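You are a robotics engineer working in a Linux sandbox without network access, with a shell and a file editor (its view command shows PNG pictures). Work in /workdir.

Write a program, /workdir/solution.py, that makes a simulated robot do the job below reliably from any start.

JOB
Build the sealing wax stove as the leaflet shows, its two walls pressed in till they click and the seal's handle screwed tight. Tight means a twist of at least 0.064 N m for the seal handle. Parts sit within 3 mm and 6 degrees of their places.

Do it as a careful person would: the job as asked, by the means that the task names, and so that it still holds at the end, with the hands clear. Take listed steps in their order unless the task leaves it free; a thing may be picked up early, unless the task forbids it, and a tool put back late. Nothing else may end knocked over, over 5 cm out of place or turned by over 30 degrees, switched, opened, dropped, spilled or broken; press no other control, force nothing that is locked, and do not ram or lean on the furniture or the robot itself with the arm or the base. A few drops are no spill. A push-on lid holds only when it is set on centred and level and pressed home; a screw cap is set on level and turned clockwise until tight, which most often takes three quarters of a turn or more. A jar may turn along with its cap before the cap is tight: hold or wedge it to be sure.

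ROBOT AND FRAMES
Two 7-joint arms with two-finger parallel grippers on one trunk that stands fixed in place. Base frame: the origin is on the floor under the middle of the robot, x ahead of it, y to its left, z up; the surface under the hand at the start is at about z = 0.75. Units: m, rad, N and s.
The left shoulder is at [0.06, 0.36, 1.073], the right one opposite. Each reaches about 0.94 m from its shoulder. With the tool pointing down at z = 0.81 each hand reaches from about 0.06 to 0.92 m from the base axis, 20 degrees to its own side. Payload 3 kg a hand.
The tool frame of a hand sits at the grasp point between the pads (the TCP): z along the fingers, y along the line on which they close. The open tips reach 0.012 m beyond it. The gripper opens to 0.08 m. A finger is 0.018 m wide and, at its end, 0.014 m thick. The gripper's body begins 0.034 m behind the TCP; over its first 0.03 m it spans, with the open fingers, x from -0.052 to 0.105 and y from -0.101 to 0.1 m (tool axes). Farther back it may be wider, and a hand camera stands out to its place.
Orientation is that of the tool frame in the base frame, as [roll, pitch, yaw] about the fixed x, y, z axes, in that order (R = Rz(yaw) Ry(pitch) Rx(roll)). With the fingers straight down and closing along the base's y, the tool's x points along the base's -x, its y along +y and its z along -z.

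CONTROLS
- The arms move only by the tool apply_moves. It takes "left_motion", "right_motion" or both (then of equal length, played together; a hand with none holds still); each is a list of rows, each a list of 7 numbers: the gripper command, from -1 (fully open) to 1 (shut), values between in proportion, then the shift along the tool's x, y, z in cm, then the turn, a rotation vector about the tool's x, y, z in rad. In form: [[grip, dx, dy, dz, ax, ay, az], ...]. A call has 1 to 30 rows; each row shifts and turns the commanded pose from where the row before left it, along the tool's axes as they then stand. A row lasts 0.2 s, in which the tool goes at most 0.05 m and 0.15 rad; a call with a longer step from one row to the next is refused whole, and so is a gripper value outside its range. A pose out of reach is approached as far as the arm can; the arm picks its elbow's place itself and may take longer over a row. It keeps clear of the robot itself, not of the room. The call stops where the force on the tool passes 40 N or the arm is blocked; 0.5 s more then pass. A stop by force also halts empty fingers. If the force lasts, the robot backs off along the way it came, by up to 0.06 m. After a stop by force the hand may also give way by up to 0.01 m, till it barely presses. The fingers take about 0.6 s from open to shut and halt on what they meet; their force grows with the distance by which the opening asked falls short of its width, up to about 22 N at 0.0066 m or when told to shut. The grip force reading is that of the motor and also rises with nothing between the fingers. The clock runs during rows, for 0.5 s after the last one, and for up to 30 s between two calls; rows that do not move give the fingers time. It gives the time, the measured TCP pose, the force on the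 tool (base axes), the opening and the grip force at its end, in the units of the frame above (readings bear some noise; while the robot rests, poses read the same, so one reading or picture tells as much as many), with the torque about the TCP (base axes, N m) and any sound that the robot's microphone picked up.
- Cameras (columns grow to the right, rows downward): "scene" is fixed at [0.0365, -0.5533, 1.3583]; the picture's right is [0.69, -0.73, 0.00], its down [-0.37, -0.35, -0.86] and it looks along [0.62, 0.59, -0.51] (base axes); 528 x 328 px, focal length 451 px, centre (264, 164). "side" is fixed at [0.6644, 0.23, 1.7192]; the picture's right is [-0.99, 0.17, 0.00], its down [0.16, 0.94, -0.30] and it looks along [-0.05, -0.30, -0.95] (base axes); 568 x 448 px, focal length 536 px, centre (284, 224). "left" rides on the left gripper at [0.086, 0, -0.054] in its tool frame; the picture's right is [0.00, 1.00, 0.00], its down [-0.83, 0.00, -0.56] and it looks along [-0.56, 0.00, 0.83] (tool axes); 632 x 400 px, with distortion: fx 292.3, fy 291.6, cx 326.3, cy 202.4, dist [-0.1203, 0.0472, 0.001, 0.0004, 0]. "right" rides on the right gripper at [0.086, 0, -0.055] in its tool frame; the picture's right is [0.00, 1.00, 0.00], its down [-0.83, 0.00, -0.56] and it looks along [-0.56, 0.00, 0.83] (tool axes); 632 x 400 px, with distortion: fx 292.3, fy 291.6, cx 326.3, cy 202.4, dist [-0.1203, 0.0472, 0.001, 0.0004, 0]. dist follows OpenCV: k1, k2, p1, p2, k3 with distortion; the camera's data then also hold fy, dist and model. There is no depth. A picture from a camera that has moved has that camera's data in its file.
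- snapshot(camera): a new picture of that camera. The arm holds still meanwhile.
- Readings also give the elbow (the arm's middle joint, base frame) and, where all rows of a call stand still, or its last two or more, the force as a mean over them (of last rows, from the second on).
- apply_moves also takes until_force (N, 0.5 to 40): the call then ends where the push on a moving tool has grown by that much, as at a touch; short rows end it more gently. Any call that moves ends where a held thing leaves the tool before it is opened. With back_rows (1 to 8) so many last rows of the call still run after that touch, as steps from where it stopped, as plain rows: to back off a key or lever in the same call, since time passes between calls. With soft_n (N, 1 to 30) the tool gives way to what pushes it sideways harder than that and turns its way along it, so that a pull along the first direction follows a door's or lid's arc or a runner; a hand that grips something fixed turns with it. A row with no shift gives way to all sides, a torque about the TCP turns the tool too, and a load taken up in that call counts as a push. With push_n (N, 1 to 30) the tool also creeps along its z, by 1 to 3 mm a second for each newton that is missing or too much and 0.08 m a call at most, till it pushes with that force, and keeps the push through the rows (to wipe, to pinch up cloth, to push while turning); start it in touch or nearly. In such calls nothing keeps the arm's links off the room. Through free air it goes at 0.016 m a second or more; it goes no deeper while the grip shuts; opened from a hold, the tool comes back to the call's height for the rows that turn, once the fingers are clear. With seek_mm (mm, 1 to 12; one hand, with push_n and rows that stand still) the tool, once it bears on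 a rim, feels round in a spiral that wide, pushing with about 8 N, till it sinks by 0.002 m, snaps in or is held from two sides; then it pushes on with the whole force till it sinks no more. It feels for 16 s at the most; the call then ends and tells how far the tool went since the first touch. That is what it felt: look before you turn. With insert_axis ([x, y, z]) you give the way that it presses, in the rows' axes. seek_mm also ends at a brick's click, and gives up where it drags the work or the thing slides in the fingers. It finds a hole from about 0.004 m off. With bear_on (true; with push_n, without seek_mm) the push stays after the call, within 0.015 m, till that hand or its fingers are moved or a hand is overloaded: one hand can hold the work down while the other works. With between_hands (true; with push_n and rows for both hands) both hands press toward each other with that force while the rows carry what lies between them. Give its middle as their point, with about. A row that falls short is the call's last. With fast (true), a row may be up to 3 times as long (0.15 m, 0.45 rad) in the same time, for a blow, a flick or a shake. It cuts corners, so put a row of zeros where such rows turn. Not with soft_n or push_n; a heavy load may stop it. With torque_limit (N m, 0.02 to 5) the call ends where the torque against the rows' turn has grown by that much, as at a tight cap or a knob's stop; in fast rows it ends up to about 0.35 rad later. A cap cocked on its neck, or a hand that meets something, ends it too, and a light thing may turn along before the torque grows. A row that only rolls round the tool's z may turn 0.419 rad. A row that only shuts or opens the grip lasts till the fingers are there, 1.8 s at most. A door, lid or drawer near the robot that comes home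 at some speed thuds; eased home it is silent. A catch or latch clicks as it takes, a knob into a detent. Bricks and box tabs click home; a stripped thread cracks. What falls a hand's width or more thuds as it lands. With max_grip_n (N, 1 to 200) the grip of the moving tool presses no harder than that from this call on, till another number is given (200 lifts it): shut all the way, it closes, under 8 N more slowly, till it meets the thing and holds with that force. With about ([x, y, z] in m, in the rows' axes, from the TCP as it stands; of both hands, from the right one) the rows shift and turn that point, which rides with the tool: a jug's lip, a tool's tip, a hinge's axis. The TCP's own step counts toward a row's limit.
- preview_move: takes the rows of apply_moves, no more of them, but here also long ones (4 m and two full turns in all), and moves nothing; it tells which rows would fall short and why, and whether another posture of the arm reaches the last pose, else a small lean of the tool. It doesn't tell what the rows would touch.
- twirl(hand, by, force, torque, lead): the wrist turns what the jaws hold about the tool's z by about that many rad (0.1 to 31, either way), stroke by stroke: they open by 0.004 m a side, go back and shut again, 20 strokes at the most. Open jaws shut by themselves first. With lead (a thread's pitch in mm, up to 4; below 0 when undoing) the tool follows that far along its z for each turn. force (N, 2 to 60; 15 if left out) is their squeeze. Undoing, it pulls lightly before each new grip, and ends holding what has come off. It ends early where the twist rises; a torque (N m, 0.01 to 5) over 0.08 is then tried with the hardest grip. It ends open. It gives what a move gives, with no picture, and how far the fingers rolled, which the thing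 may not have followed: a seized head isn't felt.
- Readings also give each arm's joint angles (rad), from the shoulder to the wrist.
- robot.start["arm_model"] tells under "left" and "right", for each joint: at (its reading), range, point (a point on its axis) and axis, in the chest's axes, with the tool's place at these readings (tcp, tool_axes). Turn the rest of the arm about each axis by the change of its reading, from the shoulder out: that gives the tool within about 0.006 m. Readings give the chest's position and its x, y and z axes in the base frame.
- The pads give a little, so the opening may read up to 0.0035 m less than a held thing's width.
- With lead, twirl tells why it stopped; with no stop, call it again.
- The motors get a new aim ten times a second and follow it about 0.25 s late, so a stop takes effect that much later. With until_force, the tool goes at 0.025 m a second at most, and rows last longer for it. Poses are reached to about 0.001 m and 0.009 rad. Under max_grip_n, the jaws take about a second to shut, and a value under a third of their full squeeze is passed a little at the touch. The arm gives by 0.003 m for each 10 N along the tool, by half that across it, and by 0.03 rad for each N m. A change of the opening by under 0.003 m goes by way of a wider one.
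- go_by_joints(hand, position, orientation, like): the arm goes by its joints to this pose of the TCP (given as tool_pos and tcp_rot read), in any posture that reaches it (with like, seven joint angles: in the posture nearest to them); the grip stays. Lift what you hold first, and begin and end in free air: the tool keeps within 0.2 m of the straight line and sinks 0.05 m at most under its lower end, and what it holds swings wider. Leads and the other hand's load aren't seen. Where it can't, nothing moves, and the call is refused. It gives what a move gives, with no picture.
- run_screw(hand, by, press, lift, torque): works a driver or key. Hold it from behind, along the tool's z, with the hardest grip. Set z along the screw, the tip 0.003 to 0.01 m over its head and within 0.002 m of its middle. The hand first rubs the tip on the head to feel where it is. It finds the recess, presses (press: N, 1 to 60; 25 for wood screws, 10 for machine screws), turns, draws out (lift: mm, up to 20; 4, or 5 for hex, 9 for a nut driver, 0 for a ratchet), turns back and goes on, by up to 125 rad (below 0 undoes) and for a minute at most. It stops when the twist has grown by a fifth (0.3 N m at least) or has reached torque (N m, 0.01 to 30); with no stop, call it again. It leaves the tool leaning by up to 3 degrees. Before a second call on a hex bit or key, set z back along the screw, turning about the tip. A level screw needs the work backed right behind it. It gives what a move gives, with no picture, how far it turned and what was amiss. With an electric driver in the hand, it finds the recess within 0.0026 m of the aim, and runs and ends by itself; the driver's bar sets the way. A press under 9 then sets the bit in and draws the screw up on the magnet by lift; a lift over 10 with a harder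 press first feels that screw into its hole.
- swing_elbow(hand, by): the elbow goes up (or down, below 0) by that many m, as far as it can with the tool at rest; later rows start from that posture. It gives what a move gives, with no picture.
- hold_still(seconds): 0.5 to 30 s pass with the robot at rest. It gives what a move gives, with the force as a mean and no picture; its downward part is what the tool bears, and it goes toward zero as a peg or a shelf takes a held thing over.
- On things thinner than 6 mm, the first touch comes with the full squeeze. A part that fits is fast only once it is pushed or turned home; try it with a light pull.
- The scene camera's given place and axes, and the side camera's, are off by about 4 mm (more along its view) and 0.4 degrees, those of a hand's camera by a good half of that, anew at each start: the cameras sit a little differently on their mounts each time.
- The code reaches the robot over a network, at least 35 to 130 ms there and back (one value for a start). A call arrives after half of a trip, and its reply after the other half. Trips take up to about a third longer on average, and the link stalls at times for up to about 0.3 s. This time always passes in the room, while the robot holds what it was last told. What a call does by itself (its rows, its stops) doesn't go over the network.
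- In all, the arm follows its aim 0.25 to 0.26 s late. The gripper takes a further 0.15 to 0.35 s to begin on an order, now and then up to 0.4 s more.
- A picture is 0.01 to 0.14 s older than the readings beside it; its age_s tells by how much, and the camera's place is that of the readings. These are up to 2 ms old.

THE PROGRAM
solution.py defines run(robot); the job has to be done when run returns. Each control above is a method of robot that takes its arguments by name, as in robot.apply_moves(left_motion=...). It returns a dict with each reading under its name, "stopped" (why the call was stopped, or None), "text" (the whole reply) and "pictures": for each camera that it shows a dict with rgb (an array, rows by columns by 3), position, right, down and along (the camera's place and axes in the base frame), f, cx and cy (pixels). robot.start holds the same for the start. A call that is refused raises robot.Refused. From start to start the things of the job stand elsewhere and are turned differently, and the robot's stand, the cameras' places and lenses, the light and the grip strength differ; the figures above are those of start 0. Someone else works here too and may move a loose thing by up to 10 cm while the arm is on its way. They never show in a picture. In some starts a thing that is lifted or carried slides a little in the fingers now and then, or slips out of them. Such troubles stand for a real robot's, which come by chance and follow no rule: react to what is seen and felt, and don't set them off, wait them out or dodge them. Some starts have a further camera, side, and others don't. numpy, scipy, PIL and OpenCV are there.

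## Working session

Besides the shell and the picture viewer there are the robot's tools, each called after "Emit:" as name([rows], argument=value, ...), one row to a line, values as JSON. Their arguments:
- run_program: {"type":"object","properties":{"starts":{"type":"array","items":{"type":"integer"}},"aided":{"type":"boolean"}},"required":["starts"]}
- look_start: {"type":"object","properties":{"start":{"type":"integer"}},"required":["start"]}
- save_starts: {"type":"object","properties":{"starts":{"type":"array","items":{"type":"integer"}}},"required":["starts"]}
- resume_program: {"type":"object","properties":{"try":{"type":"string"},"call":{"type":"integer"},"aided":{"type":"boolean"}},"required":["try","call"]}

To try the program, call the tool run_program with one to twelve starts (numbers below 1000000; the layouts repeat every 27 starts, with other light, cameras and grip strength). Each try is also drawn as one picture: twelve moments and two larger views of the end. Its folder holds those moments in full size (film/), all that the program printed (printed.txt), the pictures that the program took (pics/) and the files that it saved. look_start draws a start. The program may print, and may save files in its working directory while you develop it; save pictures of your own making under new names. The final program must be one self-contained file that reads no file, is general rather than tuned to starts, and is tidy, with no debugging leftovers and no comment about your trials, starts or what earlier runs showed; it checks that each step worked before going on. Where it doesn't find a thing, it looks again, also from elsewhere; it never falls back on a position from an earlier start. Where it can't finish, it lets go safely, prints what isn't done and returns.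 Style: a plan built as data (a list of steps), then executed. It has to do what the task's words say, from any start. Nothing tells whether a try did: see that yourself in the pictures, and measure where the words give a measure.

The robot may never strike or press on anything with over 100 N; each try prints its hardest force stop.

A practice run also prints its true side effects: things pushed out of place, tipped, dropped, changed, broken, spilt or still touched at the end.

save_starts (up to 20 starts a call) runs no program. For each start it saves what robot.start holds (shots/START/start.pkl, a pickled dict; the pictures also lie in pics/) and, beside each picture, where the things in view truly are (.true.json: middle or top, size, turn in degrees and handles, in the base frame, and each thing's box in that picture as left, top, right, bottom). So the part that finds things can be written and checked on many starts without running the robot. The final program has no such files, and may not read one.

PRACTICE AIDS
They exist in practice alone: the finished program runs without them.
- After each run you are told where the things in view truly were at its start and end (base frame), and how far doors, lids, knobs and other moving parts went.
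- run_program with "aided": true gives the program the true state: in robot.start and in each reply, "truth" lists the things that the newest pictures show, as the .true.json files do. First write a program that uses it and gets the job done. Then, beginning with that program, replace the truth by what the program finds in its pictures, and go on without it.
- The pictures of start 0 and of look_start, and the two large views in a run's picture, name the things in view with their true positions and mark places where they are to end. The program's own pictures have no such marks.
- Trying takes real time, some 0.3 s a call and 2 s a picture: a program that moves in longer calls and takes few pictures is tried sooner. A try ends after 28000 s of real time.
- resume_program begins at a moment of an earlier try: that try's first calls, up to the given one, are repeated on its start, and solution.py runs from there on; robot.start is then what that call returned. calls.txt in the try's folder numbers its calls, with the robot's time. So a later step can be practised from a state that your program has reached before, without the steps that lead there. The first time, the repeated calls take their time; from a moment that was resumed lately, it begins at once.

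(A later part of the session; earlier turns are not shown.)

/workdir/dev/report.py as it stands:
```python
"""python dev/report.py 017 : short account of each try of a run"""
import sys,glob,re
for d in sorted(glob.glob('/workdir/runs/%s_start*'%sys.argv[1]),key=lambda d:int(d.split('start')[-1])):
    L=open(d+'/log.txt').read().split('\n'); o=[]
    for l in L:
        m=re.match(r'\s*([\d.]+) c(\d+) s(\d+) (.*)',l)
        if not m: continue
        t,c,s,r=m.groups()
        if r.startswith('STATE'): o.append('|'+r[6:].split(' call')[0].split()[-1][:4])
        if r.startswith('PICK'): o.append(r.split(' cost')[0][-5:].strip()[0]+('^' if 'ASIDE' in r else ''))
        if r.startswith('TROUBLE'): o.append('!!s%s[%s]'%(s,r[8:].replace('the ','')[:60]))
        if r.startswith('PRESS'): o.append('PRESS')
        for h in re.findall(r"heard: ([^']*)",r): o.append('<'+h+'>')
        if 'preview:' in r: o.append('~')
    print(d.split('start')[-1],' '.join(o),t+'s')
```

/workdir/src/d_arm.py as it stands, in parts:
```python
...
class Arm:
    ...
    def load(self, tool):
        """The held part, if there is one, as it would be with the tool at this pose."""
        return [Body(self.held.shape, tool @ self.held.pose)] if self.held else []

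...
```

Emit:
run_program(starts=[2,4,5,6,7,13,15,16], aided=true)

```text
start 2: the program ran to its end; ended at 757 s after 350 calls; force stops 0; side effects: none; picture: runs/020_start2/film.png
truly, at the start (base frame, m): stone slab middle [0.556, -0.071, 0.769], turned -98.0 degrees; tea light middle [0.394, -0.085, 0.765], turned -28.0 degrees; hob plate middle [0.456, 0.091, 0.769], turned -91.0 degrees; melting pan middle [0.463, -0.369, 0.769], turned 13.0 degrees; wax bead pot middle [0.443, -0.18, 0.773], turned -34.0 degrees; six-sided seal head middle [0.374, -0.004, 0.761], turned -128.0 degrees; side wall middle [0.567, 0.12, 0.788], turned -91.0 degrees; side wall middle [0.566, 0.06, 0.788], turned -91.0 degrees; seal handle middle [0.53, -0.324, 0.79], turned -161.0 degrees; index card middle [0.69, 0.14, 0.751], turned -87.0 degrees; index card middle [0.81, 0.14, 0.751], turned -90.0 degrees; wax stove leaflet middle [0.735, -0.14, 0.883], turned -90.0 degrees; blue project board middle [0.51, -0.114, 0.759], turned -91.0 degrees; print key middle [0.985, 0.102, 0.814], slid to -0.0 (shut 0.0, open 0.002); printer power switch middle [1.0, 0.154, 0.813], slid to 0.0 (shut 0.0, open 0.012); pond sticker pack middle [0.811, -0.579, 0.769], turned -135.0 degrees
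truly, at the end (base frame, m): stone slab middle [0.555, -0.071, 0.769], turned -98.0 degrees; tea light middle [0.56, -0.029, 0.781], turned -36.0 degrees; hob plate middle [0.561, -0.029, 0.824], turned -97.0 degrees; melting pan middle [0.548, -0.028, 0.825], turned -97.0 degrees; wax bead pot middle [0.571, -0.136, 0.787], turned -90.0 degrees; six-sided seal head middle [0.523, -0.129, 0.784], turned -99.0 degrees; side wall middle [0.566, 0.007, 0.799], turned -98.0 degrees; side wall middle [0.556, -0.067, 0.799], turned -98.0 degrees; seal handle middle [0.523, -0.129, 0.818], turned -164.0 degrees
truly, parts that move: print key slides from 0 (shut) to 2 (open) mm: -0 at the start, -0 to -0 on the way, -0 at the end; printer power switch slides from 0 (shut) to 12 (open) mm: 0 at the start, 0 to 0 on the way, 0 at the end
Trying again, as the right hand was stopped in row 7 (right hand): the held thing left the tool; the commanded pose is now the measured one.
The stove is built.

start 4: the program ran to its end; ended at 637 s after 315 calls; force stops 0; side effects: none; picture: runs/020_start4/film.png
truly, at the start (base frame, m): stone slab middle [0.575, -0.07, 0.769], turned -90.0 degrees; tea light middle [0.441, -0.035, 0.767], turned -45.0 degrees; hob plate middle [0.49, 0.135, 0.769], turned -90.0 degrees; melting pan middle [0.615, -0.333, 0.769], turned -153.0 degrees; wax bead pot middle [0.507, -0.257, 0.773], turned -173.0 degrees; six-sided seal head middle [0.518, -0.366, 0.761], turned 156.0 degrees; side wall middle [0.6, 0.165, 0.788], turned -90.0 degrees; side wall middle [0.6, 0.105, 0.788], turned -90.0 degrees; seal handle middle [0.416, -0.27, 0.781], turned -88.0 degrees; wax stove leaflet middle [0.783, -0.131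, 0.883], turned -93.0 degrees; index card middle [0.74, 0.19, 0.751], turned -87.0 degrees; blue project board middle [0.545, -0.07, 0.759], turned -90.0 degrees
truly, at the end (base frame, m): stone slab middle [0.574, -0.07, 0.769], turned -90.0 degrees; tea light middle [0.574, -0.028, 0.781], turned -27.0 degrees; hob plate middle [0.575, -0.028, 0.824], turned -90.0 degrees; melting pan middle [0.562, -0.028, 0.825], turned -90.0 degrees; wax bead pot middle [0.599, -0.132, 0.787], turned 143.0 degrees; six-sided seal head middle [0.551, -0.132, 0.784], turned -151.0 degrees; side wall middle [0.574, 0.009, 0.799], turned -90.0 degrees; side wall middle [0.574, -0.065, 0.799], turned -90.0 degrees; seal handle middle [0.551, -0.132, 0.818], turned -89.0 degrees
truly, parts that move: print key slides from 0 (shut) to 2 (open) mm: -0 at the start, -0 to -0 on the way, -0 at the end
The stove is built.

start 5: the program ran to its end; ended at 632 s after 322 calls; force stops 0; side effects: none; picture: runs/020_start5/film.png
truly, at the start (base frame, m): stone slab middle [0.59, -0.112, 0.769], turned -91.0 degrees; tea light middle [0.455, -0.068, 0.767], turned -164.0 degrees; hob plate middle [0.508, 0.094, 0.769], turned -91.0 degrees; melting pan middle [0.578, -0.285, 0.769], turned -77.0 degrees; wax bead pot middle [0.564, -0.374, 0.773], turned 43.0 degrees; six-sided seal head middle [0.618, -0.475, 0.761], turned -14.0 degrees; side wall middle [0.618, 0.123, 0.788], turned -91.0 degrees; side wall middle [0.617, 0.063, 0.788], turned -91.0 degrees; seal handle middle [0.505, -0.185, 0.79], turned -178.0 degrees; blue project board middle [0.56, -0.112, 0.759], turned -91.0 degrees; index card middle [0.74, 0.14, 0.751], turned -87.0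 degrees; wax stove leaflet middle [0.785, -0.14, 0.883], turned -90.0 degrees
truly, at the end (base frame, m): stone slab middle [0.59, -0.112, 0.769], turned -91.0 degrees; tea light middle [0.59, -0.07, 0.781], turned -154.0 degrees; hob plate middle [0.59, -0.069, 0.824], turned -91.0 degrees; melting pan middle [0.577, -0.069, 0.825], turned -92.0 degrees; wax bead pot middle [0.614, -0.173, 0.787], turned 15.0 degrees; six-sided seal head middle [0.565, -0.174, 0.784], turned -30.0 degrees; side wall middle [0.59, -0.107, 0.799], turned -90.0 degrees; side wall middle [0.591, -0.033, 0.799], turned -91.0 degrees; seal handle middle [0.565, -0.174, 0.818], turned -178.0 degrees
truly, parts that move: wax warmer switch slides from 0 (shut) to 12 (open) mm: 0 at the start, 0 to 0 on the way, 0 at the end
The stove is built.

start 6: the program ran to its end; ended at 872 s after 442 calls; force stops 0; side effects: none; picture: runs/020_start6/film.png
truly, at the start (base frame, m): stone slab middle [0.625, -0.05, 0.769], turned -88.0 degrees; tea light middle [0.595, -0.296, 0.767], turned 102.0 degrees; hob plate middle [0.534, 0.152, 0.769], turned -88.0 degrees; melting pan middle [0.505, -0.101, 0.769], turned -92.0 degrees; wax bead pot middle [0.481, -0.328, 0.769], turned -126.0 degrees; six-sided seal head middle [0.544, -0.268, 0.77], turned -77.0 degrees; side wall middle [0.643, 0.185, 0.788], turned -88.0 degrees; side wall middle [0.645, 0.125, 0.788], turned -88.0 degrees; seal handle middle [0.528, -0.03, 0.79], turned 168.0 degrees; blue project board middle [0.595, -0.051, 0.759], turned -88.0 degrees; wax stove leaflet middle [0.835, -0.09, 0.883], turned -90.0 degrees; index card middle [0.79, 0.19, 0.751], turned -87.0 degrees
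truly, at the end (base frame, m): stone slab middle [0.625, -0.05, 0.769], turned -88.0 degrees; tea light middle [0.623, -0.009, 0.781], turned 106.0 degrees; hob plate middle [0.624, -0.008, 0.824], turned -88.0 degrees; melting pan middle [0.611, -0.009, 0.825], turned -87.0 degrees; wax bead pot middle [0.651, -0.112, 0.787], turned -141.0 degrees; six-sided seal head middle [0.603, -0.113, 0.784], turned -147.0 degrees; side wall middle [0.622, 0.029, 0.799], turned -89.0 degrees; side wall middle [0.625, -0.045, 0.799], turned -88.0 degrees; seal handle middle [0.603, -0.113, 0.818], turned 165.0 degrees
truly, parts that move: print key slides from 0 (shut) to 2 (open) mm: -0 at the start, -0 to -0 on the way, -0 at the end; printer power switch slides from 0 (shut) to 12 (open) mm: 0 at the start, 0 to 0 on the way, 0 at the end
Trying again, as the left hand was stopped in row 7 (left hand): the held thing left the tool; the commanded pose is now the measured one.
Trying again, as the second wall did not come up with the hand.
Trying again, as the second wall does not go into its slot.
The stove is built.

start 7: the program ran to its end; ended at 684 s after 332 calls; force stops 0; side effects: none; picture: runs/020_start7/film.png
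truly, at the start (base frame, m): stone slab middle [0.635, -0.009, 0.769], turned -90.0 degrees; tea light middle [0.486, 0.056, 0.764], turned -52.0 degrees; hob plate middle [0.551, 0.196, 0.769], turned -90.0 degrees; melting pan middle [0.575, -0.225, 0.769], turned -89.0 degrees; wax bead pot middle [0.679, -0.158, 0.773], turned -116.0 degrees; six-sided seal head middle [0.471, -0.264, 0.761], turned -103.0 degrees; side wall middle [0.662, 0.225, 0.788], turned -90.0 degrees; side wall middle [0.661, 0.165, 0.788], turned -90.0 degrees; seal handle middle [0.519, -0.039, 0.79], turned 18.0 degrees; blue project board middle [0.605, -0.009, 0.759], turned -90.0 degrees; index card middle [0.79, 0.24, 0.751], turned -87.0 degrees; wax stove leaflet middle [0.835, -0.04, 0.883], turned -90.0 degrees
truly, at the end (base frame, m): stone slab middle [0.638, -0.018, 0.769], turned -90.0 degrees; tea light middle [0.637, 0.025, 0.781], turned -46.0 degrees; hob plate middle [0.638, 0.025, 0.824], turned -90.0 degrees; melting pan middle [0.626, 0.026, 0.825], turned -91.0 degrees; wax bead pot middle [0.662, -0.08, 0.787], turned 3.0 degrees; six-sided seal head middle [0.614, -0.08, 0.784], turned -29.0 degrees; side wall middle [0.638, -0.013, 0.799], turned -90.0 degrees; side wall middle [0.638, 0.061, 0.799], turned -90.0 degrees; seal handle middle [0.614, -0.08, 0.818], turned 12.0 degrees
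Trying again, as the tea light does not go into its well.
The stove is built.

start 13: the program ran to its end; ended at 682 s after 318 calls; force stops 0; side effects: none; picture: runs/020_start13/film.png
truly, at the start (base frame, m): stone slab middle [0.575, -0.02, 0.769], turned -90.0 degrees; tea light middle [0.45, -0.002, 0.767], turned -148.0 degrees; hob plate middle [0.49, 0.185, 0.769], turned -90.0 degrees; melting pan middle [0.465, -0.21, 0.769], turned -80.0 degrees; wax bead pot middle [0.529, -0.365, 0.764], turned 15.0 degrees; six-sided seal head middle [0.422, -0.269, 0.761], turned 154.0 degrees; side wall middle [0.6, 0.215, 0.788], turned -90.0 degrees; side wall middle [0.6, 0.155, 0.788], turned -90.0 degrees; seal handle middle [0.446, -0.35, 0.781], turned -128.0 degrees; blue project board middle [0.545, -0.02, 0.759], turned -90.0 degrees; wax stove leaflet middle [0.783, -0.047, 0.883], turned -91.0 degrees; index card middle [0.74, 0.24, 0.751], turned -87.0 degrees; index card middle [0.86, 0.24, 0.751], turned -90.0 degrees; pond sticker pack middle [0.861, -0.479, 0.769], turned -135.0 degrees; lilac sticker pack middle [0.861, -0.482, 0.769], turned -135.0 degrees; night sticker pack middle [0.864, -0.485, 0.771], turned -135.0 degrees
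truly, at the end (base frame, m): stone slab middle [0.574, -0.02, 0.769], turned -90.0 degrees; tea light middle [0.574, 0.022, 0.781], turned -150.0 degrees; hob plate middle [0.574, 0.022, 0.824], turned -90.0 degrees; melting pan middle [0.561, 0.022, 0.825], turned -91.0 degrees; wax bead pot middle [0.598, -0.081, 0.787], turned -25.0 degrees; six-sided seal head middle [0.55, -0.082, 0.784], turned 148.0 degrees; side wall middle [0.574, -0.015, 0.799], turned -90.0 degrees; side wall middle [0.574, 0.059, 0.799], turned -90.0 degrees; seal handle middle [0.55, -0.082, 0.818], turned -141.0 degrees
truly, parts that move: wax warmer switch slides from 0 (shut) to 12 (open) mm: 0 at the start, 0 to 0 on the way, 0 at the end
The stove is built.

start 15: the program ran to its end; ended at 699 s after 331 calls; force stops 0; side effects: none; picture: runs/020_start15/film.png
truly, at the start (base frame, m): stone slab middle [0.581, 0.001, 0.769], turned -90.0 degrees; tea light middle [0.483, 0.003, 0.767], turned 142.0 degrees; hob plate middle [0.497, 0.207, 0.769], turned -90.0 degrees; melting pan middle [0.501, -0.366, 0.76], turned -27.0 degrees; wax bead pot middle [0.429, -0.129, 0.769], turned -166.0 degrees; six-sided seal head middle [0.56, 0.137, 0.77], turned 173.0 degrees; side wall middle [0.607, 0.236, 0.788], turned -90.0 degrees; side wall middle [0.607, 0.176, 0.788], turned -90.0 degrees; seal handle middle [0.425, -0.25, 0.781], turned -56.0 degrees; blue project board middle [0.551, 0.002, 0.759], turned -90.0 degrees; wax stove leaflet middle [0.793, -0.151, 0.883], turned -91.0 degrees; index card middle [0.74, 0.24, 0.751], turned -87.0 degrees; pond sticker pack middle [0.861, -0.48, 0.769], turned -135.0 degrees; night sticker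 pack middle [0.863, -0.485, 0.771], turned -135.0 degrees; tulip sticker pack middle [0.866, -0.492, 0.776], turned -135.0 degrees; rosebud sticker pack middle [0.865, -0.497, 0.777], turned -135.0 degrees
truly, at the end (base frame, m): stone slab middle [0.581, 0.002, 0.769], turned -90.0 degrees; tea light middle [0.581, 0.044, 0.781], turned 151.0 degrees; hob plate middle [0.581, 0.043, 0.824], turned -91.0 degrees; melting pan middle [0.568, 0.044, 0.825], turned -91.0 degrees; wax bead pot middle [0.605, -0.061, 0.787], turned 159.0 degrees; six-sided seal head middle [0.557, -0.06, 0.784], turned 150.0 degrees; side wall middle [0.581, 0.007, 0.799], turned -90.0 degrees; side wall middle [0.581, 0.081, 0.799], turned -90.0 degrees; seal handle middle [0.557, -0.06, 0.818], turned -62.0 degrees
truly, parts that move: print key slides from 0 (shut) to 2 (open) mm: -0 at the start, -0 to -0 on the way, -0 at the end; printer power switch slides from 0 (shut) to 12 (open) mm: 0 at the start, 0 to 0 on the way, 0 at the end; wax warmer switch slides from 0 (shut) to 12 (open) mm: 0 at the start, 0 to 0 on the way, 0 at the end
The stove is built.

start 16: the program ran to its end; ended at 643 s after 313 calls; force stops 0; side effects: none; picture: runs/020_start16/film.png
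truly, at the start (base frame, m): stone slab middle [0.677, -0.109, 0.769], turned -89.0 degrees; tea light middle [0.524, -0.221, 0.763], turned -178.0 degrees; hob plate middle [0.591, 0.095, 0.769], turned -89.0 degrees; melting pan middle [0.732, -0.278, 0.769], turned 90.0 degrees; wax bead pot middle [0.525, -0.356, 0.769], turned 25.0 degrees; six-sided seal head middle [0.516, -0.104, 0.761], turned 88.0 degrees; side wall middle [0.7, 0.126, 0.788], turned -89.0 degrees; side wall middle [0.701, 0.066, 0.788], turned -89.0 degrees; seal handle middle [0.725, -0.416, 0.781], turned -76.0 degrees; blue project board middle [0.647, -0.109, 0.759], turned -89.0 degrees; index card middle [0.84, 0.14, 0.751], turned -87.0 degrees
truly, at the end (base frame, m): stone slab middle [0.677, -0.109, 0.769], turned -89.0 degrees; tea light middle [0.677, -0.067, 0.781], turned -176.0 degrees; hob plate middle [0.677, -0.067, 0.824], turned -90.0 degrees; melting pan middle [0.664, -0.067, 0.825], turned -90.0 degrees; wax bead pot middle [0.702, -0.171, 0.787], turned -17.0 degrees; six-sided seal head middle [0.654, -0.171, 0.784], turned 31.0 degrees; side wall middle [0.677, -0.104, 0.799], turned -90.0 degrees; side wall middle [0.677, -0.03, 0.799], turned -90.0 degrees; seal handle middle [0.654, -0.171, 0.818], turned -79.0 degrees
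truly, parts that move: print key slides from 0 (shut) to 2 (open) mm: -0 at the start, -0 to -0 on the way, -0 at the end; printer power switch slides from 0 (shut) to 12 (open) mm: 0 at the start, 0 to 0 on the way, 0 at the end
The stove is built.
```

```bash
cd /workdir && python dev/report.py 020 && grep -n -A25 "STATE tea light" runs/020_start7/log.txt | head -80
```

```text
2 |ligh l |wall r <snap> |wall l <snap> |hob r |pan r !!s46[right hand was stopped in row 7 (right hand): held thing lef] |pan r |pot r |head r |hand r 750.8s
4 |ligh l |wall l <snap> |wall l <snap> |hob r |pan r |pot r |head r |hand l 631.2s
5 |ligh l |wall l <snap> |wall l <snap> |hob r |pan r |pot r |head r |hand r 626.3s
6 |ligh r |wall l <snap> |wall l !!s30[left hand was stopped in row 7 (left hand): held thing left ] |wall l^ |wall r^ !!s43[second wall did not come up with hand] |wall r^ |wall r^ |wall r !!s58[second wall does not go into its slot] <snap> |hob r |pan l |pot r |head r |hand r 866.2s
7 |ligh r !!s18[tea light does not go into its well] |wall l <snap> |wall l <snap> |hob r |pan r |pot r |head r |hand r 678.2s
13 |ligh l |wall l <snap> |wall l <snap> |hob r |pan l |pot r |head l |hand r 675.7s
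15 |ligh l |wall l <snap> |wall l <snap> |hob r <pop> <pop> PRESS <snap> PRESS <snap> |pan r |pot l |head r |hand l 692.2s
16 |ligh l |wall l <snap> |wall l <snap> |hob r |pan r |pot r |head r |hand r 637.0s
27:  75.6 c42 s13 STATE tea light call 42 cpu 37
28-  88.3 c49 s15   candidate tea light 0.69 (490.6 54.8 754.9) T18.9 y70.8
29-  88.3 c49 s15     TRUTH tea light err [ 2.  -0.7 -1.6] tilt 19/21 yaw 71/-52.0
30-  88.3 c49 s15 PICK tea light right cost 1.8 (483.7 56.1 775.4) T176.9 y160.9 w38 (636.3 33.1 794.5) T160.0 y164.6 
31-  93.1 c53 s16   still there tea light 0.57 [ 0.4 -0.8  0. ]
32-  95.4 c54 s16    > apply r {'until_force': 4}   z775.4 F [0.3, 0.2, 0.5] M [-0.01, 0.01, 0.0] w54.3
33-  97.0 c55 s16    > apply r {'max_grip_n': 15}   z774.9 F [-0.4, -0.5, 1.0] M [-0.02, 0.01, -0.01] w37.3
34- 101.3 c59 s17   load [0.53 0.55 0.44] moved [ 0.1  0.7 -1.4] [-1.8  0.7 -8.2]
35- 101.3 c59 s17     TRUTH tea light err [ 1.8  0.  -0.4] tilt 5/4 yaw 81/-47.0
36- 101.3 c59 s17   slab 0.66 (636.7 -9.6 778.3) T0.0 y-90.3
37- 106.2 c60 s17    > apply r {'until_force': 5}   z807.7 F [0.7, -0.3, 0.5] M [0.05, 0.01, -0.01] w37.3
38- 106.2 c61 s18   load [0.63 0.57 0.65] moved [ 0.9  0.3 -0.1] [ -1.  -20.3  -1.2]
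39- 106.2 c61 s18     TRUTH tea light err [ 0.6  0.9 -0.7] tilt 20/2 yaw 77/-54.0
40- 106.2 c61 s18   slab 0.71 (636.8 -9.9 778.3) T0.0 y-90.3
41- 108.5 c62 s18    > apply r {'until_force': 5}   z800.0 F [0.5, 0.0, 0.1] M [-0.02, -0.04, 0.01] w37.3
42- 112.7 c66 s18   over rim (636.4 32.0 779.4) T0.2 y74.8 target (637.0 32.1 772.8) T0.0 y74.7
43- 114.3 c67 s18    > apply r {'until_force': 2.5}  row 4: touch z797.0 F [0.3, 0.1, 0.3] M [0.0, 0.01, -0.03] w37.3
44- 114.3 c67 s18   height 5.7
45- 131.4 c68 s18    > apply r {'push_n': 6, 'insert_axis': [-0.63, 0.11, 0.77], 'seek_mm': 3}   z796.7 F [2.0, 2.4, 3.4] M [0.12, -0.05, -0.07] w37.3
46- 131.4 c68 s18   height 5.4
47- 131.4 c68 s18 TROUBLE the tea light does not go into its well
48- 135.2 c72 s19   load [0.31 0.51 0.34] moved [-0.8 -0.6 -1.1] [ 0.2 17.1  2.9]
49- 135.2 c72 s19     TRUTH tea light err [ 1.8  0.  -0.3] tilt 17/15 yaw 71/-56.0
50- 135.2 c72 s19   slab 0.74 (637.1 -9.6 778.3) T0.0 y-90.4
51- 140.0 c73 s19    > apply r {'until_force': 5}   z807.1 F [0.1, 0.2, -0.6] M [0.0, -0.01, 0.02] w37.0
52- 140.0 c74 s20   load [0.64 0.58 0.51] moved [ 0.8 -0.1  1.1] [0.7 0.5 1.2]
```

```bash
cd /workdir && sed -n 52,100p runs/020_start7/log.txt | cut -c1-190; echo; grep -A30 "STATE hob" runs/020_start15/log.txt | cut -c1-200
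```

```text
 140.0 c74 s20   load [0.64 0.58 0.51] moved [ 0.8 -0.1  1.1] [0.7 0.5 1.2]
 140.0 c74 s20     TRUTH tea light err [ 1.6 -0.5 -0.2] tilt 1/4 yaw 74/-50.0
 140.0 c74 s20   slab 0.69 (636.8 -9.7 778.3) T0.0 y-90.4
 142.1 c75 s20    > apply r {'until_force': 5}   z799.8 F [-0.5, -0.3, -0.9] M [0.01, 0.03, 0.01] w37.0
 143.1 c76 s20   over rim (636.9 32.4 779.7) T0.2 y74.7 target (637.0 32.3 772.8) T0.0 y74.6
 145.0 c77 s20    > apply r {'until_force': 2.5}  row 7: touch z794.8 F [-0.8, -0.1, -0.4] M [0.0, -0.02, 0.0] w37.0
 145.0 c77 s20   height 2.7
 158.0 c78 s20    > apply r {'push_n': 6, 'insert_axis': [-0.37, 0.05, 0.93], 'seek_mm': 3}   z794.0 F [0.8, -4.8, 3.4] M [0.02, -0.06, 0.05] w37.0
 158.0 c78 s20   height 1.9
 166.2 c86 s22   slab 0.38 (639.9 -11.3 778.3) T0.0 y-90.4
 166.2 c86 s22 VERIFY tea light share 0.24 [-0.8 -3.2 -0.2] [-2.3 -0.8 -0.6]
 166.2 c86 s22     TRUTH tea light err [ 2.2  5.7 -0.2] tilt 0/0 yaw -90/-46.0
 172.9 c92 s24   slab 0.49 (639.3 -16.1 778.3) T0.0 y-90.4
 172.9 c92 s24 VERIFY tea light share 0.56 [-1.1 -0.9 -0.5] [-4.4  1.2 -0.4]
 172.9 c92 s24     TRUTH tea light err [ 1.6  0.9 -0.2] tilt 0/0 yaw -90/-46.0
 172.9 c92 s24 STATE first wall call 92 cpu 44
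 185.6 c99 s26   candidate first wall 0.55 (662.4 226.6 759.6) T0.0 y-89.8
 185.6 c99 s26     TRUTH first wall err [0.4 0.6 0.3] tilt 0/0 yaw -90/-90.0
 185.6 c99 s26 PICK first wall left cost 0.0 (662.4 226.6 804.6) T180.0 y-179.8 w10 (639.4 -11.1 815.3) T180.0 y179.6 
 189.1 c103 s27   still there first wall 0.44 [-0.2  0.3  0. ]
 192.0 c104 s27    > apply l {'until_force': 4}   z803.7 F [0.3, 0.6, -0.4] M [0.0, 0.01, 0.02] w26.1
 193.7 c105 s27    > apply l {'max_grip_n': 15}   z803.8 F [-1.4, -1.3, -0.1] M [-0.04, 0.04, -0.01] w9.6
 198.6 c109 s28   load [0.53 0.48 0.48] moved [-1.   1.1  0.1] [0.3 0.5 0.1]
 198.6 c109 s28     TRUTH first wall err [1.6 0.6 0.4] tilt 1/0 yaw -90/-90.0
 198.6 c109 s28   slab 0.65 (639.0 -17.0 778.3) T0.0 y-90.4
 203.3 c110 s28    > apply l {'until_force': 5}   z829.8 F [0.2, -0.2, -0.7] M [-0.01, -0.01, 0.01] w9.8
 203.3 c111 s29   load [0.56 0.51 0.48] moved [-0.1  0.2  0.2] [-0.1 -0.1 -0.2]
 203.3 c111 s29     TRUTH first wall err [1.7 1.4 0. ] tilt 0/0 yaw -90/-90.0
 203.3 c111 s29   slab 0.43 (639.1 -16.5 778.3) T0.0 y-90.5
 205.3 c112 s29    > apply l {'until_force': 5}   z826.2 F [-0.6, -0.3, 0.1] M [0.03, -0.01, -0.01] w9.8
 207.6 c114 s29   over rim (639.2 -11.5 780.5) T0.4 y-90.3 target (639.1 -11.5 770.3) T0.0 y-90.5
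 210.6 c115 s29    > apply l {'until_force': 2.5}  row 12: touch z815.5 F [0.4, 0.1, 0.6] M [0.01, 0.0, 0.01] w9.8
 210.6 c115 s29   height 0.7
 212.2 c116 s29    > apply l {'push_n': 12, 'insert_axis': [0.0, -0.01, 1.0], 'seek_mm': 3} ['heard: snap'] row 3: it sank and bears again, or is held from two sides z814.2 F [0.0, 0.7, 1.0]
 218.6 c124 s31   slab 0.67 (639.0 -16.6 778.3) T0.0 y-90.4
 218.6 c124 s31 VERIFY first wall share 0.50 [-0.3 -0.1 -0.4] [-0.1 -0.1  0.6]
 218.6 c124 s31     TRUTH first wall err [1.  1.4 0. ] tilt 0/0 yaw -90/-90.0
 218.6 c124 s31 STATE second wall call 124 cpu 50
 223.7 c130 s33   candidate second wall 0.57 (662.3 166.4 759.0) T0.0 y-89.8
 223.7 c130 s33     TRUTH second wall err [ 1.3  0.4 -0.3] tilt 0/0 yaw -90/-90.0
 223.7 c130 s33 PICK second wall left cost 0.0 (662.3 166.4 804.0) T180.0 y-179.8 w10 (639.6 62.4 815.3) T180.0 y179.6 
 227.3 c134 s34   still there second wall 0.43 [0.3 0.2 0. ]
 230.2 c135 s34    > apply l {'until_force': 4}   z804.6 F [0.0, -0.5, -0.1] M [0.01, 0.0, -0.01] w26.0
 231.8 c136 s34    > apply l {'max_grip_n': 15}   z804.7 F [-0.1, -1.0, -0.5] M [-0.03, 0.02, -0.02] w9.5
 236.0 c140 s35   load [0.57 0.52 0.49] moved [-1.1  1.2  0.3] [0.5 0.4 0.1]
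 236.0 c140 s35     TRUTH second wall err [ 2.1  0.9 -0.6] tilt 1/0 yaw -90/-90.0
 236.0 c140 s35   slab 0.66 (638.8 -16.4 778.3) T0.0 y-90.4
 240.6 c141 s35    > apply l {'until_force': 5}   z834.7 F [0.5, 0.0, 0.7] M [0.0, 0.0, 0.01] w9.9
 240.6 c142 s36   load [0.61 0.55 0.47] moved [ 0.1 -0.3 -0.3] [-0.1 -0.3 -0.2]

 197.4 c130 s34 STATE hob call 130 cpu 49
 211.3 c137 s36   candidate hob 0.49 (496.5 206.6 767.6) T0.0 y-90.2
 211.3 c137 s36   candidate hob 0.49 (496.5 206.6 767.6) T0.0 y-90.2
 211.3 c137 s36   candidate hob 0.49 (496.5 206.6 767.6) T0.0 y-90.2
 211.3 c137 s36   candidate hob 0.49 (496.5 206.6 767.6) T0.0 y-90.2
 222.1 c143 s38   candidate hob 0.49 (496.6 206.6 767.5) T0.0 y-90.2
 222.1 c143 s38   candidate hob 0.49 (496.6 206.6 767.5) T0.0 y-90.2
 222.1 c143 s38   candidate hob 0.49 (496.6 206.6 767.5) T0.0 y89.8
 222.1 c143 s38   candidate hob 0.49 (496.6 206.6 767.5) T0.0 y89.8
 222.1 c143 s38   candidate hob -0.0 (466.1 -484.7 750.0) T1.0 y9.0
 222.1 c143 s38     TRUTH hob err [-0.4 -0.4  0.5] tilt 0/0 yaw 90/-90.0
 222.1 c143 s38 PICK hob right cost 1.5 (496.6 206.6 772.5) T180.0 y-90.2 w50 (581.7 43.1 827.3) T180.0 y-90.3 
 236.4 c147 s39   still there hob 0.53 [-0.5  0.4  0. ]
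 238.8 c148 s39    > apply r {'until_force': 4}   z772.3 F [-0.6, -0.1, 0.1] M [0.01, -0.01, 0.01] w66.1
 241.0 c149 s39    > apply r {'max_grip_n': 15}   z772.3 F [-0.6, -0.4, -0.2] M [0.01, 0.0, -0.01] w49.8
 245.7 c153 s40   load [0.57 0.51 0.52] moved [-0.4  0.9 -0.1] [-0.2 -0.6 -0.3]
 245.7 c153 s40     TRUTH hob err [-0.6  0.5  0.5] tilt 1/1 yaw 90/-90.0
 245.7 c153 s40   slab 0.61 (580.1 0.7 778.3) T0.0 y-90.3
 248.4 c154 s40    > apply r {'until_force': 5}   z843.3 F [0.0, -0.2, -0.5] M [0.04, -0.02, -0.05] w49.8
 248.4 c155 s41   load [0.58 0.52 0.52] moved [-0.3 -0.  -0.4] [-0.2 -0.1 -0.1]
 248.4 c155 s41     TRUTH hob err [-0.3  1.   1.1] tilt 0/0 yaw 90/-90.0
 248.4 c155 s41   slab 0.57 (580.1 1.1 778.3) T0.0 y-90.5
 250.6 c156 s41    > apply r {'until_force': 5}   z836.5 F [0.0, 0.3, -2.0] M [-0.01, 0.03, -0.02] w49.8
 250.6 c156 s41   over rim (580.4 43.1 832.3) T0.1 y89.9 target (580.5 43.1 822.3) T0.0 y89.5
 252.6 c157 s41    > apply r {'until_force': 2.5} ['heard: pop']  z831.7 F [0.0, 0.3, 0.0] M [-0.04, -0.04, 0.02] w49.8
 252.6 c157 s41   height 5.2
 253.8 c158 s41    > apply r {} ['heard: pop']  z831.0 F [1.1, 0.3, 1.3] M [0.02, -0.01, -0.04] w58.8
 261.2 c165 s43   slab 0.68 (580.6 1.2 778.3) T0.0 y-90.2
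 261.2 c165 s43 VERIFY hob share 0.67 [ 0.1 -0.3 -0.2] [-0.3  0.1 -0.3]
 261.2 c165 s43     TRUTH hob err [-0.2  0.2  1.3] tilt 0/0 yaw -90/-91.0
 261.2 c165 s43 PRESS second wall left (580.9 80.2 840.3) T180.0 y179.8
```

```bash
cd /workdir && awk '/STATE second wall/{f=1} /STATE hob/{f=0} f' runs/020_start6/log.txt | cut -c1-190 | grep -v "  slab"
```

```text
 168.1 c102 s27 STATE second wall call 102 cpu 48
 173.7 c108 s29   candidate second wall 0.57 (643.0 185.7 759.0) T0.0 y92.0
 173.7 c108 s29     TRUTH second wall err [ 0.   0.7 -0.2] tilt 0/0 yaw 92/-88.0
 173.7 c108 s29 PICK second wall left cost 0.0 (643.0 185.7 804.0) T180.0 y-178.0 w10 (622.2 29.0 815.3) T180.0 y-178.3 
 177.2 c112 s30   still there second wall 0.57 [0.6 0.3 0. ]
 180.1 c113 s30    > apply l {'until_force': 4}   z804.4 F [0.5, 0.3, 0.3] M [-0.02, 0.03, -0.01] w26.1
 182.1 c114 s30    > apply l {'max_grip_n': 15}   z804.4 F [-0.3, 0.3, 0.7] M [-0.02, 0.0, 0.01] w9.8
 186.0 c117 s30    > apply l {}  row 7: the held thing left the tool z893.4 F [0.0, -1.0, 0.4] M [0.09, -0.02, -0.02] w0.0
 186.0 c117 s30 TROUBLE the left hand was stopped in row 7 (left hand): the held thing left the tool; the commanded pose is now the measured one
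 197.8 c125 s32 VERIFY tea light share 0.66 [-0.7 -0.8 -0.4] [-2.4 -0.6  0.4]
 197.8 c125 s32     TRUTH tea light err [ 0.6  0.7 -0.2] tilt 0/0 yaw -88/106.0
 197.8 c125 s32 VERIFY first wall share 0.56 [-0.1 -0.2 -0.5] [-0.  -0.2  0.5]
 197.8 c125 s32     TRUTH first wall err [0.7 0.7 0. ] tilt 0/0 yaw -88/-88.0
 197.8 c125 s32 STATE second wall call 125 cpu 50
 207.8 c132 s34   candidate second wall 0.0 (637.4 103.3 749.4) T0.0 y93.9
 207.8 c132 s34   candidate second wall -0.0 (646.0 124.1 758.8) T0.0 y-88.3
 207.8 c132 s34   candidate second wall -0.0 (640.8 184.7 757.7) T7.9 y-92.4
 207.8 c132 s34   candidate second wall 0.57 (646.2 292.2 754.6) T90.4 y103.0
 214.6 c138 s36   candidate second wall 0.59 (645.8 291.6 756.3) T93.2 y158.0
 214.6 c138 s36     TRUTH second wall err [-0.1  0.1 -0.3] tilt 93/90 yaw 158/15.0
 214.6 c138 s36 PICK second wall left cost 22.4 (685.0 277.8 765.0) T176.8 y160.5 w46 (523.8 -183.2 774.7) T180.0 y-178.4 ASIDE
 221.4 c142 s37   still there second wall 0.43 [0.1 0.  0. ]
 223.5 c143 s37    > apply l {'until_force': 4}   z765.7 F [0.2, -1.2, 0.5] M [-0.02, 0.0, 0.0] w61.8
 225.5 c144 s37    > apply l {'max_grip_n': 15}   z765.8 F [-0.5, -0.7, -0.4] M [0.01, 0.0, -0.02] w45.5
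 231.4 c148 s38   load [0.75 0.7  0.57] moved [-0.2  0.9 -0.6] [ 0.2 -1.8 -0. ]
 231.4 c148 s38     TRUTH second wall err [ 0.4  0.5 -0.2] tilt 88/87 yaw -15/172.0
 236.3 c149 s38    > apply l {'until_force': 4}   z783.1 F [0.0, 0.0, -0.4] M [0.01, 0.01, 0.01] w45.5
 238.8 c150 s38    > apply l {'until_force': 2.5}  row 10: touch z775.2 F [0.7, -0.1, 0.4] M [-0.01, 0.01, 0.03] w45.5
 242.3 c152 s38 STATE second wall call 152 cpu 56
 247.1 c158 s40   candidate second wall 0.72 (482.8 -184.1 765.1) T90.5 y-162.9
 247.1 c158 s40     TRUTH second wall err [-0.4  0.6  0.9] tilt 91/90 yaw -163/-179.0
 263.5 c165 s42   candidate second wall 0.71 (483.1 -184.6 765.4) T90.8 y-168.9
 263.5 c165 s42     TRUTH second wall err [-0.2  0.2  1. ] tilt 91/90 yaw -169/-179.0
 263.5 c165 s42 PICK second wall right cost 12.4 (529.3 -183.3 777.2) T129.2 y-178.5 w46 (635.2 -230.0 804.8) T140.0 y-88.4 ASIDE
 270.1 c169 s43   still there second wall 0.46 [ 1.2 -0.1  0. ]
 272.2 c170 s43    > apply r {'until_force': 4}   z777.8 F [-0.2, -0.8, 0.4] M [0.0, 0.01, 0.03] w61.7
 274.2 c171 s43    > apply r {'max_grip_n': 15}   z777.9 F [0.6, 0.1, 0.0] M [0.04, 0.0, 0.02] w45.5
 276.6 c172 s43    > apply r {}  row 7: the held thing left the tool z798.0 F [-0.7, -0.6, 0.6] M [0.02, 0.0, 0.0] w21.6
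 276.6 c172 s43 TROUBLE the second wall did not come up with the hand
 284.5 c180 s45 VERIFY tea light share 0.70 [-0.8 -0.9 -0.2] [-2.9 -1.   0.4]
 284.5 c180 s45     TRUTH tea light err [ 0.9  0.6 -0.2] tilt 0/0 yaw -88/106.0
 284.5 c180 s45 VERIFY first wall share 0.58 [-0.3 -0.1 -0.4] [-0.  -0.2  0.4]
 284.5 c180 s45     TRUTH first wall err [1.  0.6 0. ] tilt 0/0 yaw -88/-88.0
 284.5 c180 s45 STATE second wall call 180 cpu 66
 290.8 c186 s47   candidate second wall -0.02 (483.2 -184.8 755.8) T90.9 y-169.9
 290.8 c186 s47   candidate second wall -0.0 (645.5 124.8 758.4) T0.0 y-84.3
 290.8 c186 s47   candidate second wall -0.0 (644.3 184.4 758.7) T0.0 y-88.4
 290.8 c186 s47   candidate second wall 0.76 (487.8 -183.6 766.0) T92.5 y-1.3
 290.8 c186 s47     TRUTH second wall err [0.5 0.4 0.8] tilt 92/90 yaw -1/3.0
 290.8 c186 s47 PICK second wall right cost 22.3 (527.0 -183.6 774.9) T167.5 y180.0 w46 (635.2 -230.0 774.2) T170.0 y151.6 ASIDE
 299.2 c190 s48   still there second wall 0.61 [ 0.  -0.2  0. ]
 301.3 c191 s48    > apply r {'until_force': 4}   z775.4 F [0.5, -0.4, 0.2] M [-0.02, -0.01, 0.02] w61.4
 303.1 c192 s48    > apply r {'max_grip_n': 15}   z775.4 F [-0.4, -0.1, -0.5] M [-0.01, 0.01, 0.0] w45.6
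 307.8 c196 s49   load [0.64 0.58] moved [-0.6  0.2  0.5] [ 0.8 -1.   0.6]
 307.8 c196 s49     TRUTH second wall err [0.8 0.  0.4] tilt 89/87 yaw 123/154.0
 312.7 c197 s49    > apply r {'until_force': 4}   z783.5 F [1.2, -0.4, 0.4] M [0.02, -0.03, 0.01] w45.6
 315.4 c198 s49    > apply r {'until_force': 2.5}  row 11: touch z775.9 F [0.2, 0.0, -0.7] M [0.0, 0.02, 0.03] w45.6
 318.6 c200 s49 STATE second wall call 200 cpu 73
 325.6 c206 s51   candidate second wall 0.72 (600.5 -211.5 765.4) T91.8 y-31.4
 325.6 c206 s51     TRUTH second wall err [-0.1  0.1  0.5] tilt 92/90 yaw -31/-12.0
 325.6 c206 s51 PICK second wall right cost 22.2 (637.0 -230.8 773.1) T178.2 y152.1 w46 (523.8 -183.2 774.4) T170.0 y-178.4 ASIDE
 332.1 c210 s52   still there second wall 0.62 [ 0.1 -0.3  0. ]
 334.2 c211 s52    > apply r {'until_force': 4}   z773.2 F [0.6, -0.5, -1.3] M [-0.02, -0.02, 0.02] w62.2
 336.0 c212 s52    > apply r {'max_grip_n': 15}   z773.2 F [0.6, 0.4, 0.0] M [-0.03, 0.01, 0.0] w45.6
 340.6 c216 s53   load [0.65 0.6 ] moved [-1.1  0.2  0.2] [ 0.3 -0.4  0.6]
 340.6 c216 s53     TRUTH second wall err [ 1.5  0.5 -0.2] tilt 100/98 yaw 4/4.0
 345.5 c217 s53    > apply r {'until_force': 4}   z782.8 F [0.2, -0.1, -0.6] M [0.02, 0.05, -0.02] w45.6
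 348.3 c218 s53    > apply r {'until_force': 2.5}  row 11: touch z774.3 F [0.6, -0.4, 0.3] M [0.0, 0.02, 0.0] w45.6
 351.3 c220 s53 STATE second wall call 220 cpu 79
 356.9 c226 s55   candidate second wall 0.49 (482.0 -185.4 771.2) T100.4 y0.7
 356.9 c226 s55   candidate second wall -0.0 (645.8 125.7 759.2) T0.0 y-86.9
 356.9 c226 s55   candidate second wall -0.0 (644.3 184.4 758.7) T0.0 y-88.4
 356.9 c226 s55   candidate second wall 0.72 (479.2 -183.8 765.2) T90.9 y8.3
 356.9 c226 s55     TRUTH second wall err [-0.   0.1  0.8] tilt 91/90 yaw 8/-179.0
 356.9 c226 s55 PICK second wall right cost 18.2 (527.8 -182.3 775.9) T129.1 y-178.5 w46 (623.1 17.2 818.7) T140.0 y-88.3 
 364.6 c230 s56   still there second wall 0.52 [1.  0.1 0. ]
 366.7 c231 s56    > apply r {'until_force': 4}   z776.0 F [-0.3, 0.6, 0.4] M [-0.03, -0.02, -0.02] w61.5
 368.6 c232 s56    > apply r {'max_grip_n': 15}   z776.2 F [0.1, 0.0, 0.9] M [0.03, 0.02, 0.02] w45.3
 376.3 c236 s57   load [0.8  0.68 0.72] moved [-0.9 -0.2  0.3] [-0.4 -2.5 -0.1]
 376.3 c236 s57     TRUTH second wall err [ 0.2 -0.3  0.8] tilt 2/1 yaw -88/-88.0
 380.8 c237 s57    > apply r {'until_force': 5}   z837.4 F [-0.4, -0.5, 0.0] M [-0.01, 0.01, 0.0] w45.3
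 380.8 c238 s58   load [0.31 0.37 0.36] moved [-5.2 -0.7  2.8] [-1.9 -6.8 -2.7]
 380.8 c238 s58     TRUTH second wall err [0.4 6.2 1.5] tilt 7/1 yaw -85/-88.0
 382.6 c239 s58    > apply r {'until_force': 5}   z829.8 F [-0.4, -0.1, 0.5] M [0.01, 0.02, 0.04] w45.3
 382.6 c239 s58   over rim (623.0 27.5 780.2) T0.4 y-88.4 target (622.8 27.7 770.3) T0.0 y-88.2
 383.8 c240 s58    > apply r {'until_force': 2.5}  row 3: touch z829.3 F [-0.3, -0.3, 0.7] M [0.03, 0.04, 0.0] w45.3
 383.8 c240 s58   height 9.4
 401.0 c241 s58    > apply r {'push_n': 12, 'insert_axis': [0.51, 0.01, 0.86], 'seek_mm': 3}   z824.7 F [-0.5, 1.2, 8.7] M [0.07, 0.02, 0.02] w45.3
 401.0 c241 s58 TROUBLE the second wall does not go into its slot
 404.8 c245 s59   load [0.22 0.73 0.72] moved [ 1.8  1.  -5.9] [-0.2 -0.4  0.9]
 404.8 c245 s59     TRUTH second wall err [ 0.1 -0.7  0.3] tilt 1/3 yaw -89/-90.0
 409.7 c246 s59    > apply r {'until_force': 5}   z833.4 F [0.1, 0.8, 0.0] M [-0.01, 0.01, 0.01] w45.3
 409.7 c247 s60   load [0.4  0.4  0.39] moved [-0.2 -0.2 -0.2] [ 0. -1. -0.]
 409.7 c247 s60     TRUTH second wall err [ 0.4 -0.2  0.9] tilt 1/4 yaw -88/-90.0
 411.6 c248 s60    > apply r {'until_force': 5}   z826.3 F [-0.7, -0.1, -0.6] M [0.02, 0.01, 0.01] w45.3
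 411.6 c248 s60   over rim (621.5 27.8 780.8) T0.0 y-88.1 target (621.5 27.7 770.3) T0.0 y-88.1
 413.0 c249 s60    > apply r {'until_force': 2.5}  row 4: touch z824.7 F [-0.9, -0.4, 1.1] M [0.01, 0.0, 0.01] w45.3
 413.0 c249 s60   height 8.9
 415.9 c250 s60    > apply r {'push_n': 12, 'insert_axis': [0.49, 0.02, 0.87], 'seek_mm': 3} ['heard: snap'] row 3: it sank and bears again, or is held from two sides z814.9 F [0.8, -1.1, 0.
 425.6 c258 s62 VERIFY second wall share 0.54 [-0.4  0.1 -0.1] [-0.1 -0.4 -0.3]
 425.6 c258 s62     TRUTH second wall err [ 0.6 -0.4  0. ] tilt 0/0 yaw -88/-89.0
```

```bash
cd /workdir && cat > dev/moves.py <<'EOF'
"""which things were moved by somebody: compare the truth lists of all snapshots"""
import sys,glob,pickle,numpy as np
for d in sorted(sum([glob.glob('/workdir/runs/%s_start*'%r) for r in sys.argv[1:]],[])):
    last={}; out=[]
    picks={}
    import re
    for l in open(d+'/log.txt'):
        m=re.match(r'\s*[\d.]+ c\d+ s(\d+) PICK (.*) (left|right) ',l)
        if m: picks.setdefault(m.group(2).split()[-1],int(m.group(1)))
    for f in sorted(glob.glob(d+'/snap*.pkl')):
        n=int(f[-7:-4]); T=pickle.load(open(f,'rb'))['truth'] or []
        for t in T:
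            k=t['name']
            if 'wall' in k or 'card' in k or 'pack' in k or 'centre' not in t: continue
            c=np.array(t['centre']); p=min([v for a,v in picks.items() if a in k] or [999])
            if k in last and n<=p+1 and np.linalg.norm(c-last[k])>0.005: out.append('%s s%d %.0fmm'%(k,n,1000*np.linalg.norm(c-last[k])))
            last[k]=c
    print(d.split('/')[-1],out)
EOF
python dev/moves.py 017 019 020; grep -h "  load " runs/0{17,19,20}_start*/log.txt | python -c "
import sys,re,numpy as np
for l in sys.stdin:
    a=re.findall(r'\[([^\]]*)\]',l); s,m,t=[np.array(x.split(),float) for x in a]
    if s.argmax()>0 or abs(m).max()>2 or abs(t[:2]).max()>4: print(s,m,t)
"
```

```text
017_start0 []
017_start1 []
017_start10 []
017_start11 []
017_start12 []
017_start18 []
017_start22 []
017_start23 []
017_start24 []
017_start25 ['melting pan s46 63mm']
017_start3 []
017_start8 []
019_start1 []
019_start10 []
019_start11 []
019_start12 []
019_start14 []
019_start25 []
019_start3 []
019_start8 []
020_start13 []
020_start15 []
020_start16 []
020_start2 []
020_start4 []
020_start5 []
020_start6 []
020_start7 ['stone slab s21 9mm']
[0.13 0.63 0.61] [ 0.1  0.6 18.4] [-0.3  0.6 -7. ]
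[0.56 0.59 0.54] [-1.3  1.   1.2] [-2.2 -0.7  0.4]
[0.63 0.58 0.31] [-1.1 -0.1  2.2] [-0.2  0.8  0.1]
[0.24 0.45 0.45] [4.6 0.  0.7] [-0.1 -0.1  0.5]
[0.53 0.54] [-0.   0.1 -1.8] [ 0.6  1.5 -2. ]
[0.62 0.6 ] [-0.4 -0.3  0.8] [ 5.  -2.2  3.8]
[0.57 0.57 0.58] [-1.6  1.3  1.7] [-1.   3.2 -9.1]
[0.51 0.52 0.42] [ 2.4 -0.1 -2.3] [ 0.1 -0.6 -2.7]
[0.37 0.38 0.38] [-2.9  0.   1.1] [ 0.  -0.3 -0.1]
[0.3  0.69 0.6 ] [-1.3  0.4 22.7] [0.5 0.4 0.5]
[0.31 0.37 0.36] [-5.2 -0.7  2.8] [-1.9 -6.8 -2.7]
[0.22 0.73 0.72] [ 1.8  1.  -5.9] [-0.2 -0.4  0.9]
[0.53 0.55 0.44] [ 0.1  0.7 -1.4] [-1.8  0.7 -8.2]
[0.63 0.57 0.65] [ 0.9  0.3 -0.1] [ -1.  -20.3  -1.2]
[0.31 0.51 0.34] [-0.8 -0.6 -1.1] [ 0.2 17.1  2.9]
[0.57 0.52 0.51] [-2.1 -1.   0.4] [-0.1 -0.4 -0.1]
[0.32 0.41 0.4 ] [-0.5  0.3  3.9] [-0.2 -1.  -0.6]
[0.52 0.35 0.3 ] [-0.2  0.3 -0.5] [0.4 4.3 0.1]
```

```bash
cd /workdir && grep -E " s(4[2-9]|50) " runs/017_start25/log.txt | cut -c1-170 | head -40; grep -h "pan" runs/019_start25/log.txt | head -12 | cut -c1-170
```

```text
 453.7 c169 s43   slab 0.59 (583.9 -66.6 778.3) T0.0 y-91.0
 453.7 c169 s43 VERIFY hob share 0.58 [-0.2  0.4 -0.6] [-0.4  0.3  0.1]
 453.7 c169 s43     TRUTH hob err [ 0.6 -0.6  0.3] tilt 0/0 yaw -91/-91.0
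 453.7 c169 s43 STATE pan call 169 cpu 151
 465.6 c175 s45   candidate pan 0.54 (624.6 -428.1 750.6) T0.0 y-128.3
 465.6 c175 s45     TRUTH pan err [0.8 0.6 1.1] tilt 0/0 yaw -128/-127.0
 465.6 c175 s45 PICK pan right cost 1.5 (624.6 -428.1 775.6) T180.0 y-173.3 w41 (584.6 -24.6 840.3) T180.0 y-136.0 
 473.7 c179 s46   still there pan 0.0 [0.5 0.1 0. ]
 473.7 c179 s46 TROUBLE the pan is no longer where it was
 487.9 c186 s48   slab 0.48 (584.2 -66.2 778.3) T0.0 y-91.1
 487.9 c186 s48 VERIFY tea light share 0.54 [-0.6 -0.5 -0.7] [-0.5  0.9  0.5]
 487.9 c186 s48     TRUTH tea light err [ 1.   0.8 -0.2] tilt 0/0 yaw -91/-169.0
 487.9 c186 s48 VERIFY first wall share 0.55 [ 0.1 -0.4 -0.9] [ 0.1 -0.8  2.1]
 487.9 c186 s48     TRUTH first wall err [0.3 0.8 0. ] tilt 0/0 yaw -91/-90.0
 487.9 c186 s48 VERIFY second wall share 0.49 [ 0.1  0.3 -0.2] [ 1.   1.3 -0.1]
 487.9 c186 s48     TRUTH second wall err [0.7 0.8 0. ] tilt 0/0 yaw -91/-91.0
 487.9 c186 s48 VERIFY hob share 0.43 [ 0.   0.4 -0.2] [3.8 0.  0. ]
 487.9 c186 s48     TRUTH hob err [ 1.  -0.2  0.3] tilt 0/0 yaw -91/-91.0
 487.9 c186 s48 STATE pan call 186 cpu 155
 499.7 c192 s50   candidate pan 0.0 (625.4 -430.1 748.9) T0.0 y-86.8
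 499.7 c192 s50   candidate pan 0.62 (561.2 -432.0 751.0) T0.0 y-125.8
  48.8 c36 s11   candidate pan 0.48 (622.0 -429.0 750.0) T0.0 y-128.4
  48.8 c36 s11     TRUTH pan err [-1.7 -0.2  0.6] tilt 0/0 yaw -128/-127.0
 302.3 c187 s47 STATE pan call 187 cpu 72
 308.7 c193 s49   candidate pan 0.53 (624.5 -427.9 750.8) T0.0 y-128.2
 308.7 c193 s49     TRUTH pan err [0.7 0.8 1.4] tilt 0/0 yaw -128/-127.0
 308.7 c193 s49 PICK pan right cost 1.5 (624.5 -427.9 775.8) T180.0 y-173.2 w41 (584.8 -24.2 840.3) T180.0 y-136.1 
 314.2 c197 s50   still there pan 0.55 [0.1 0.2 0. ]
 324.9 c203 s51     TRUTH pan err [0.1 0.7 0.4] tilt 1/1 yaw -92/-90.0
 327.4 c205 s52     TRUTH pan err [1.3 2.  1.1] tilt 0/1 yaw -91/-90.0
 345.0 c219 s54 VERIFY pan share 0.55 [-1.   0.2  0.1] [-0.6  0.2  0.7]
 345.0 c219 s54     TRUTH pan err [1.4 0.  0.9] tilt 0/0 yaw -91/-90.0
 419.1 c268 s66 VERIFY pan share 0.50 [-1.   0.2  0.4] [-0.7  0.1  0.5]
```

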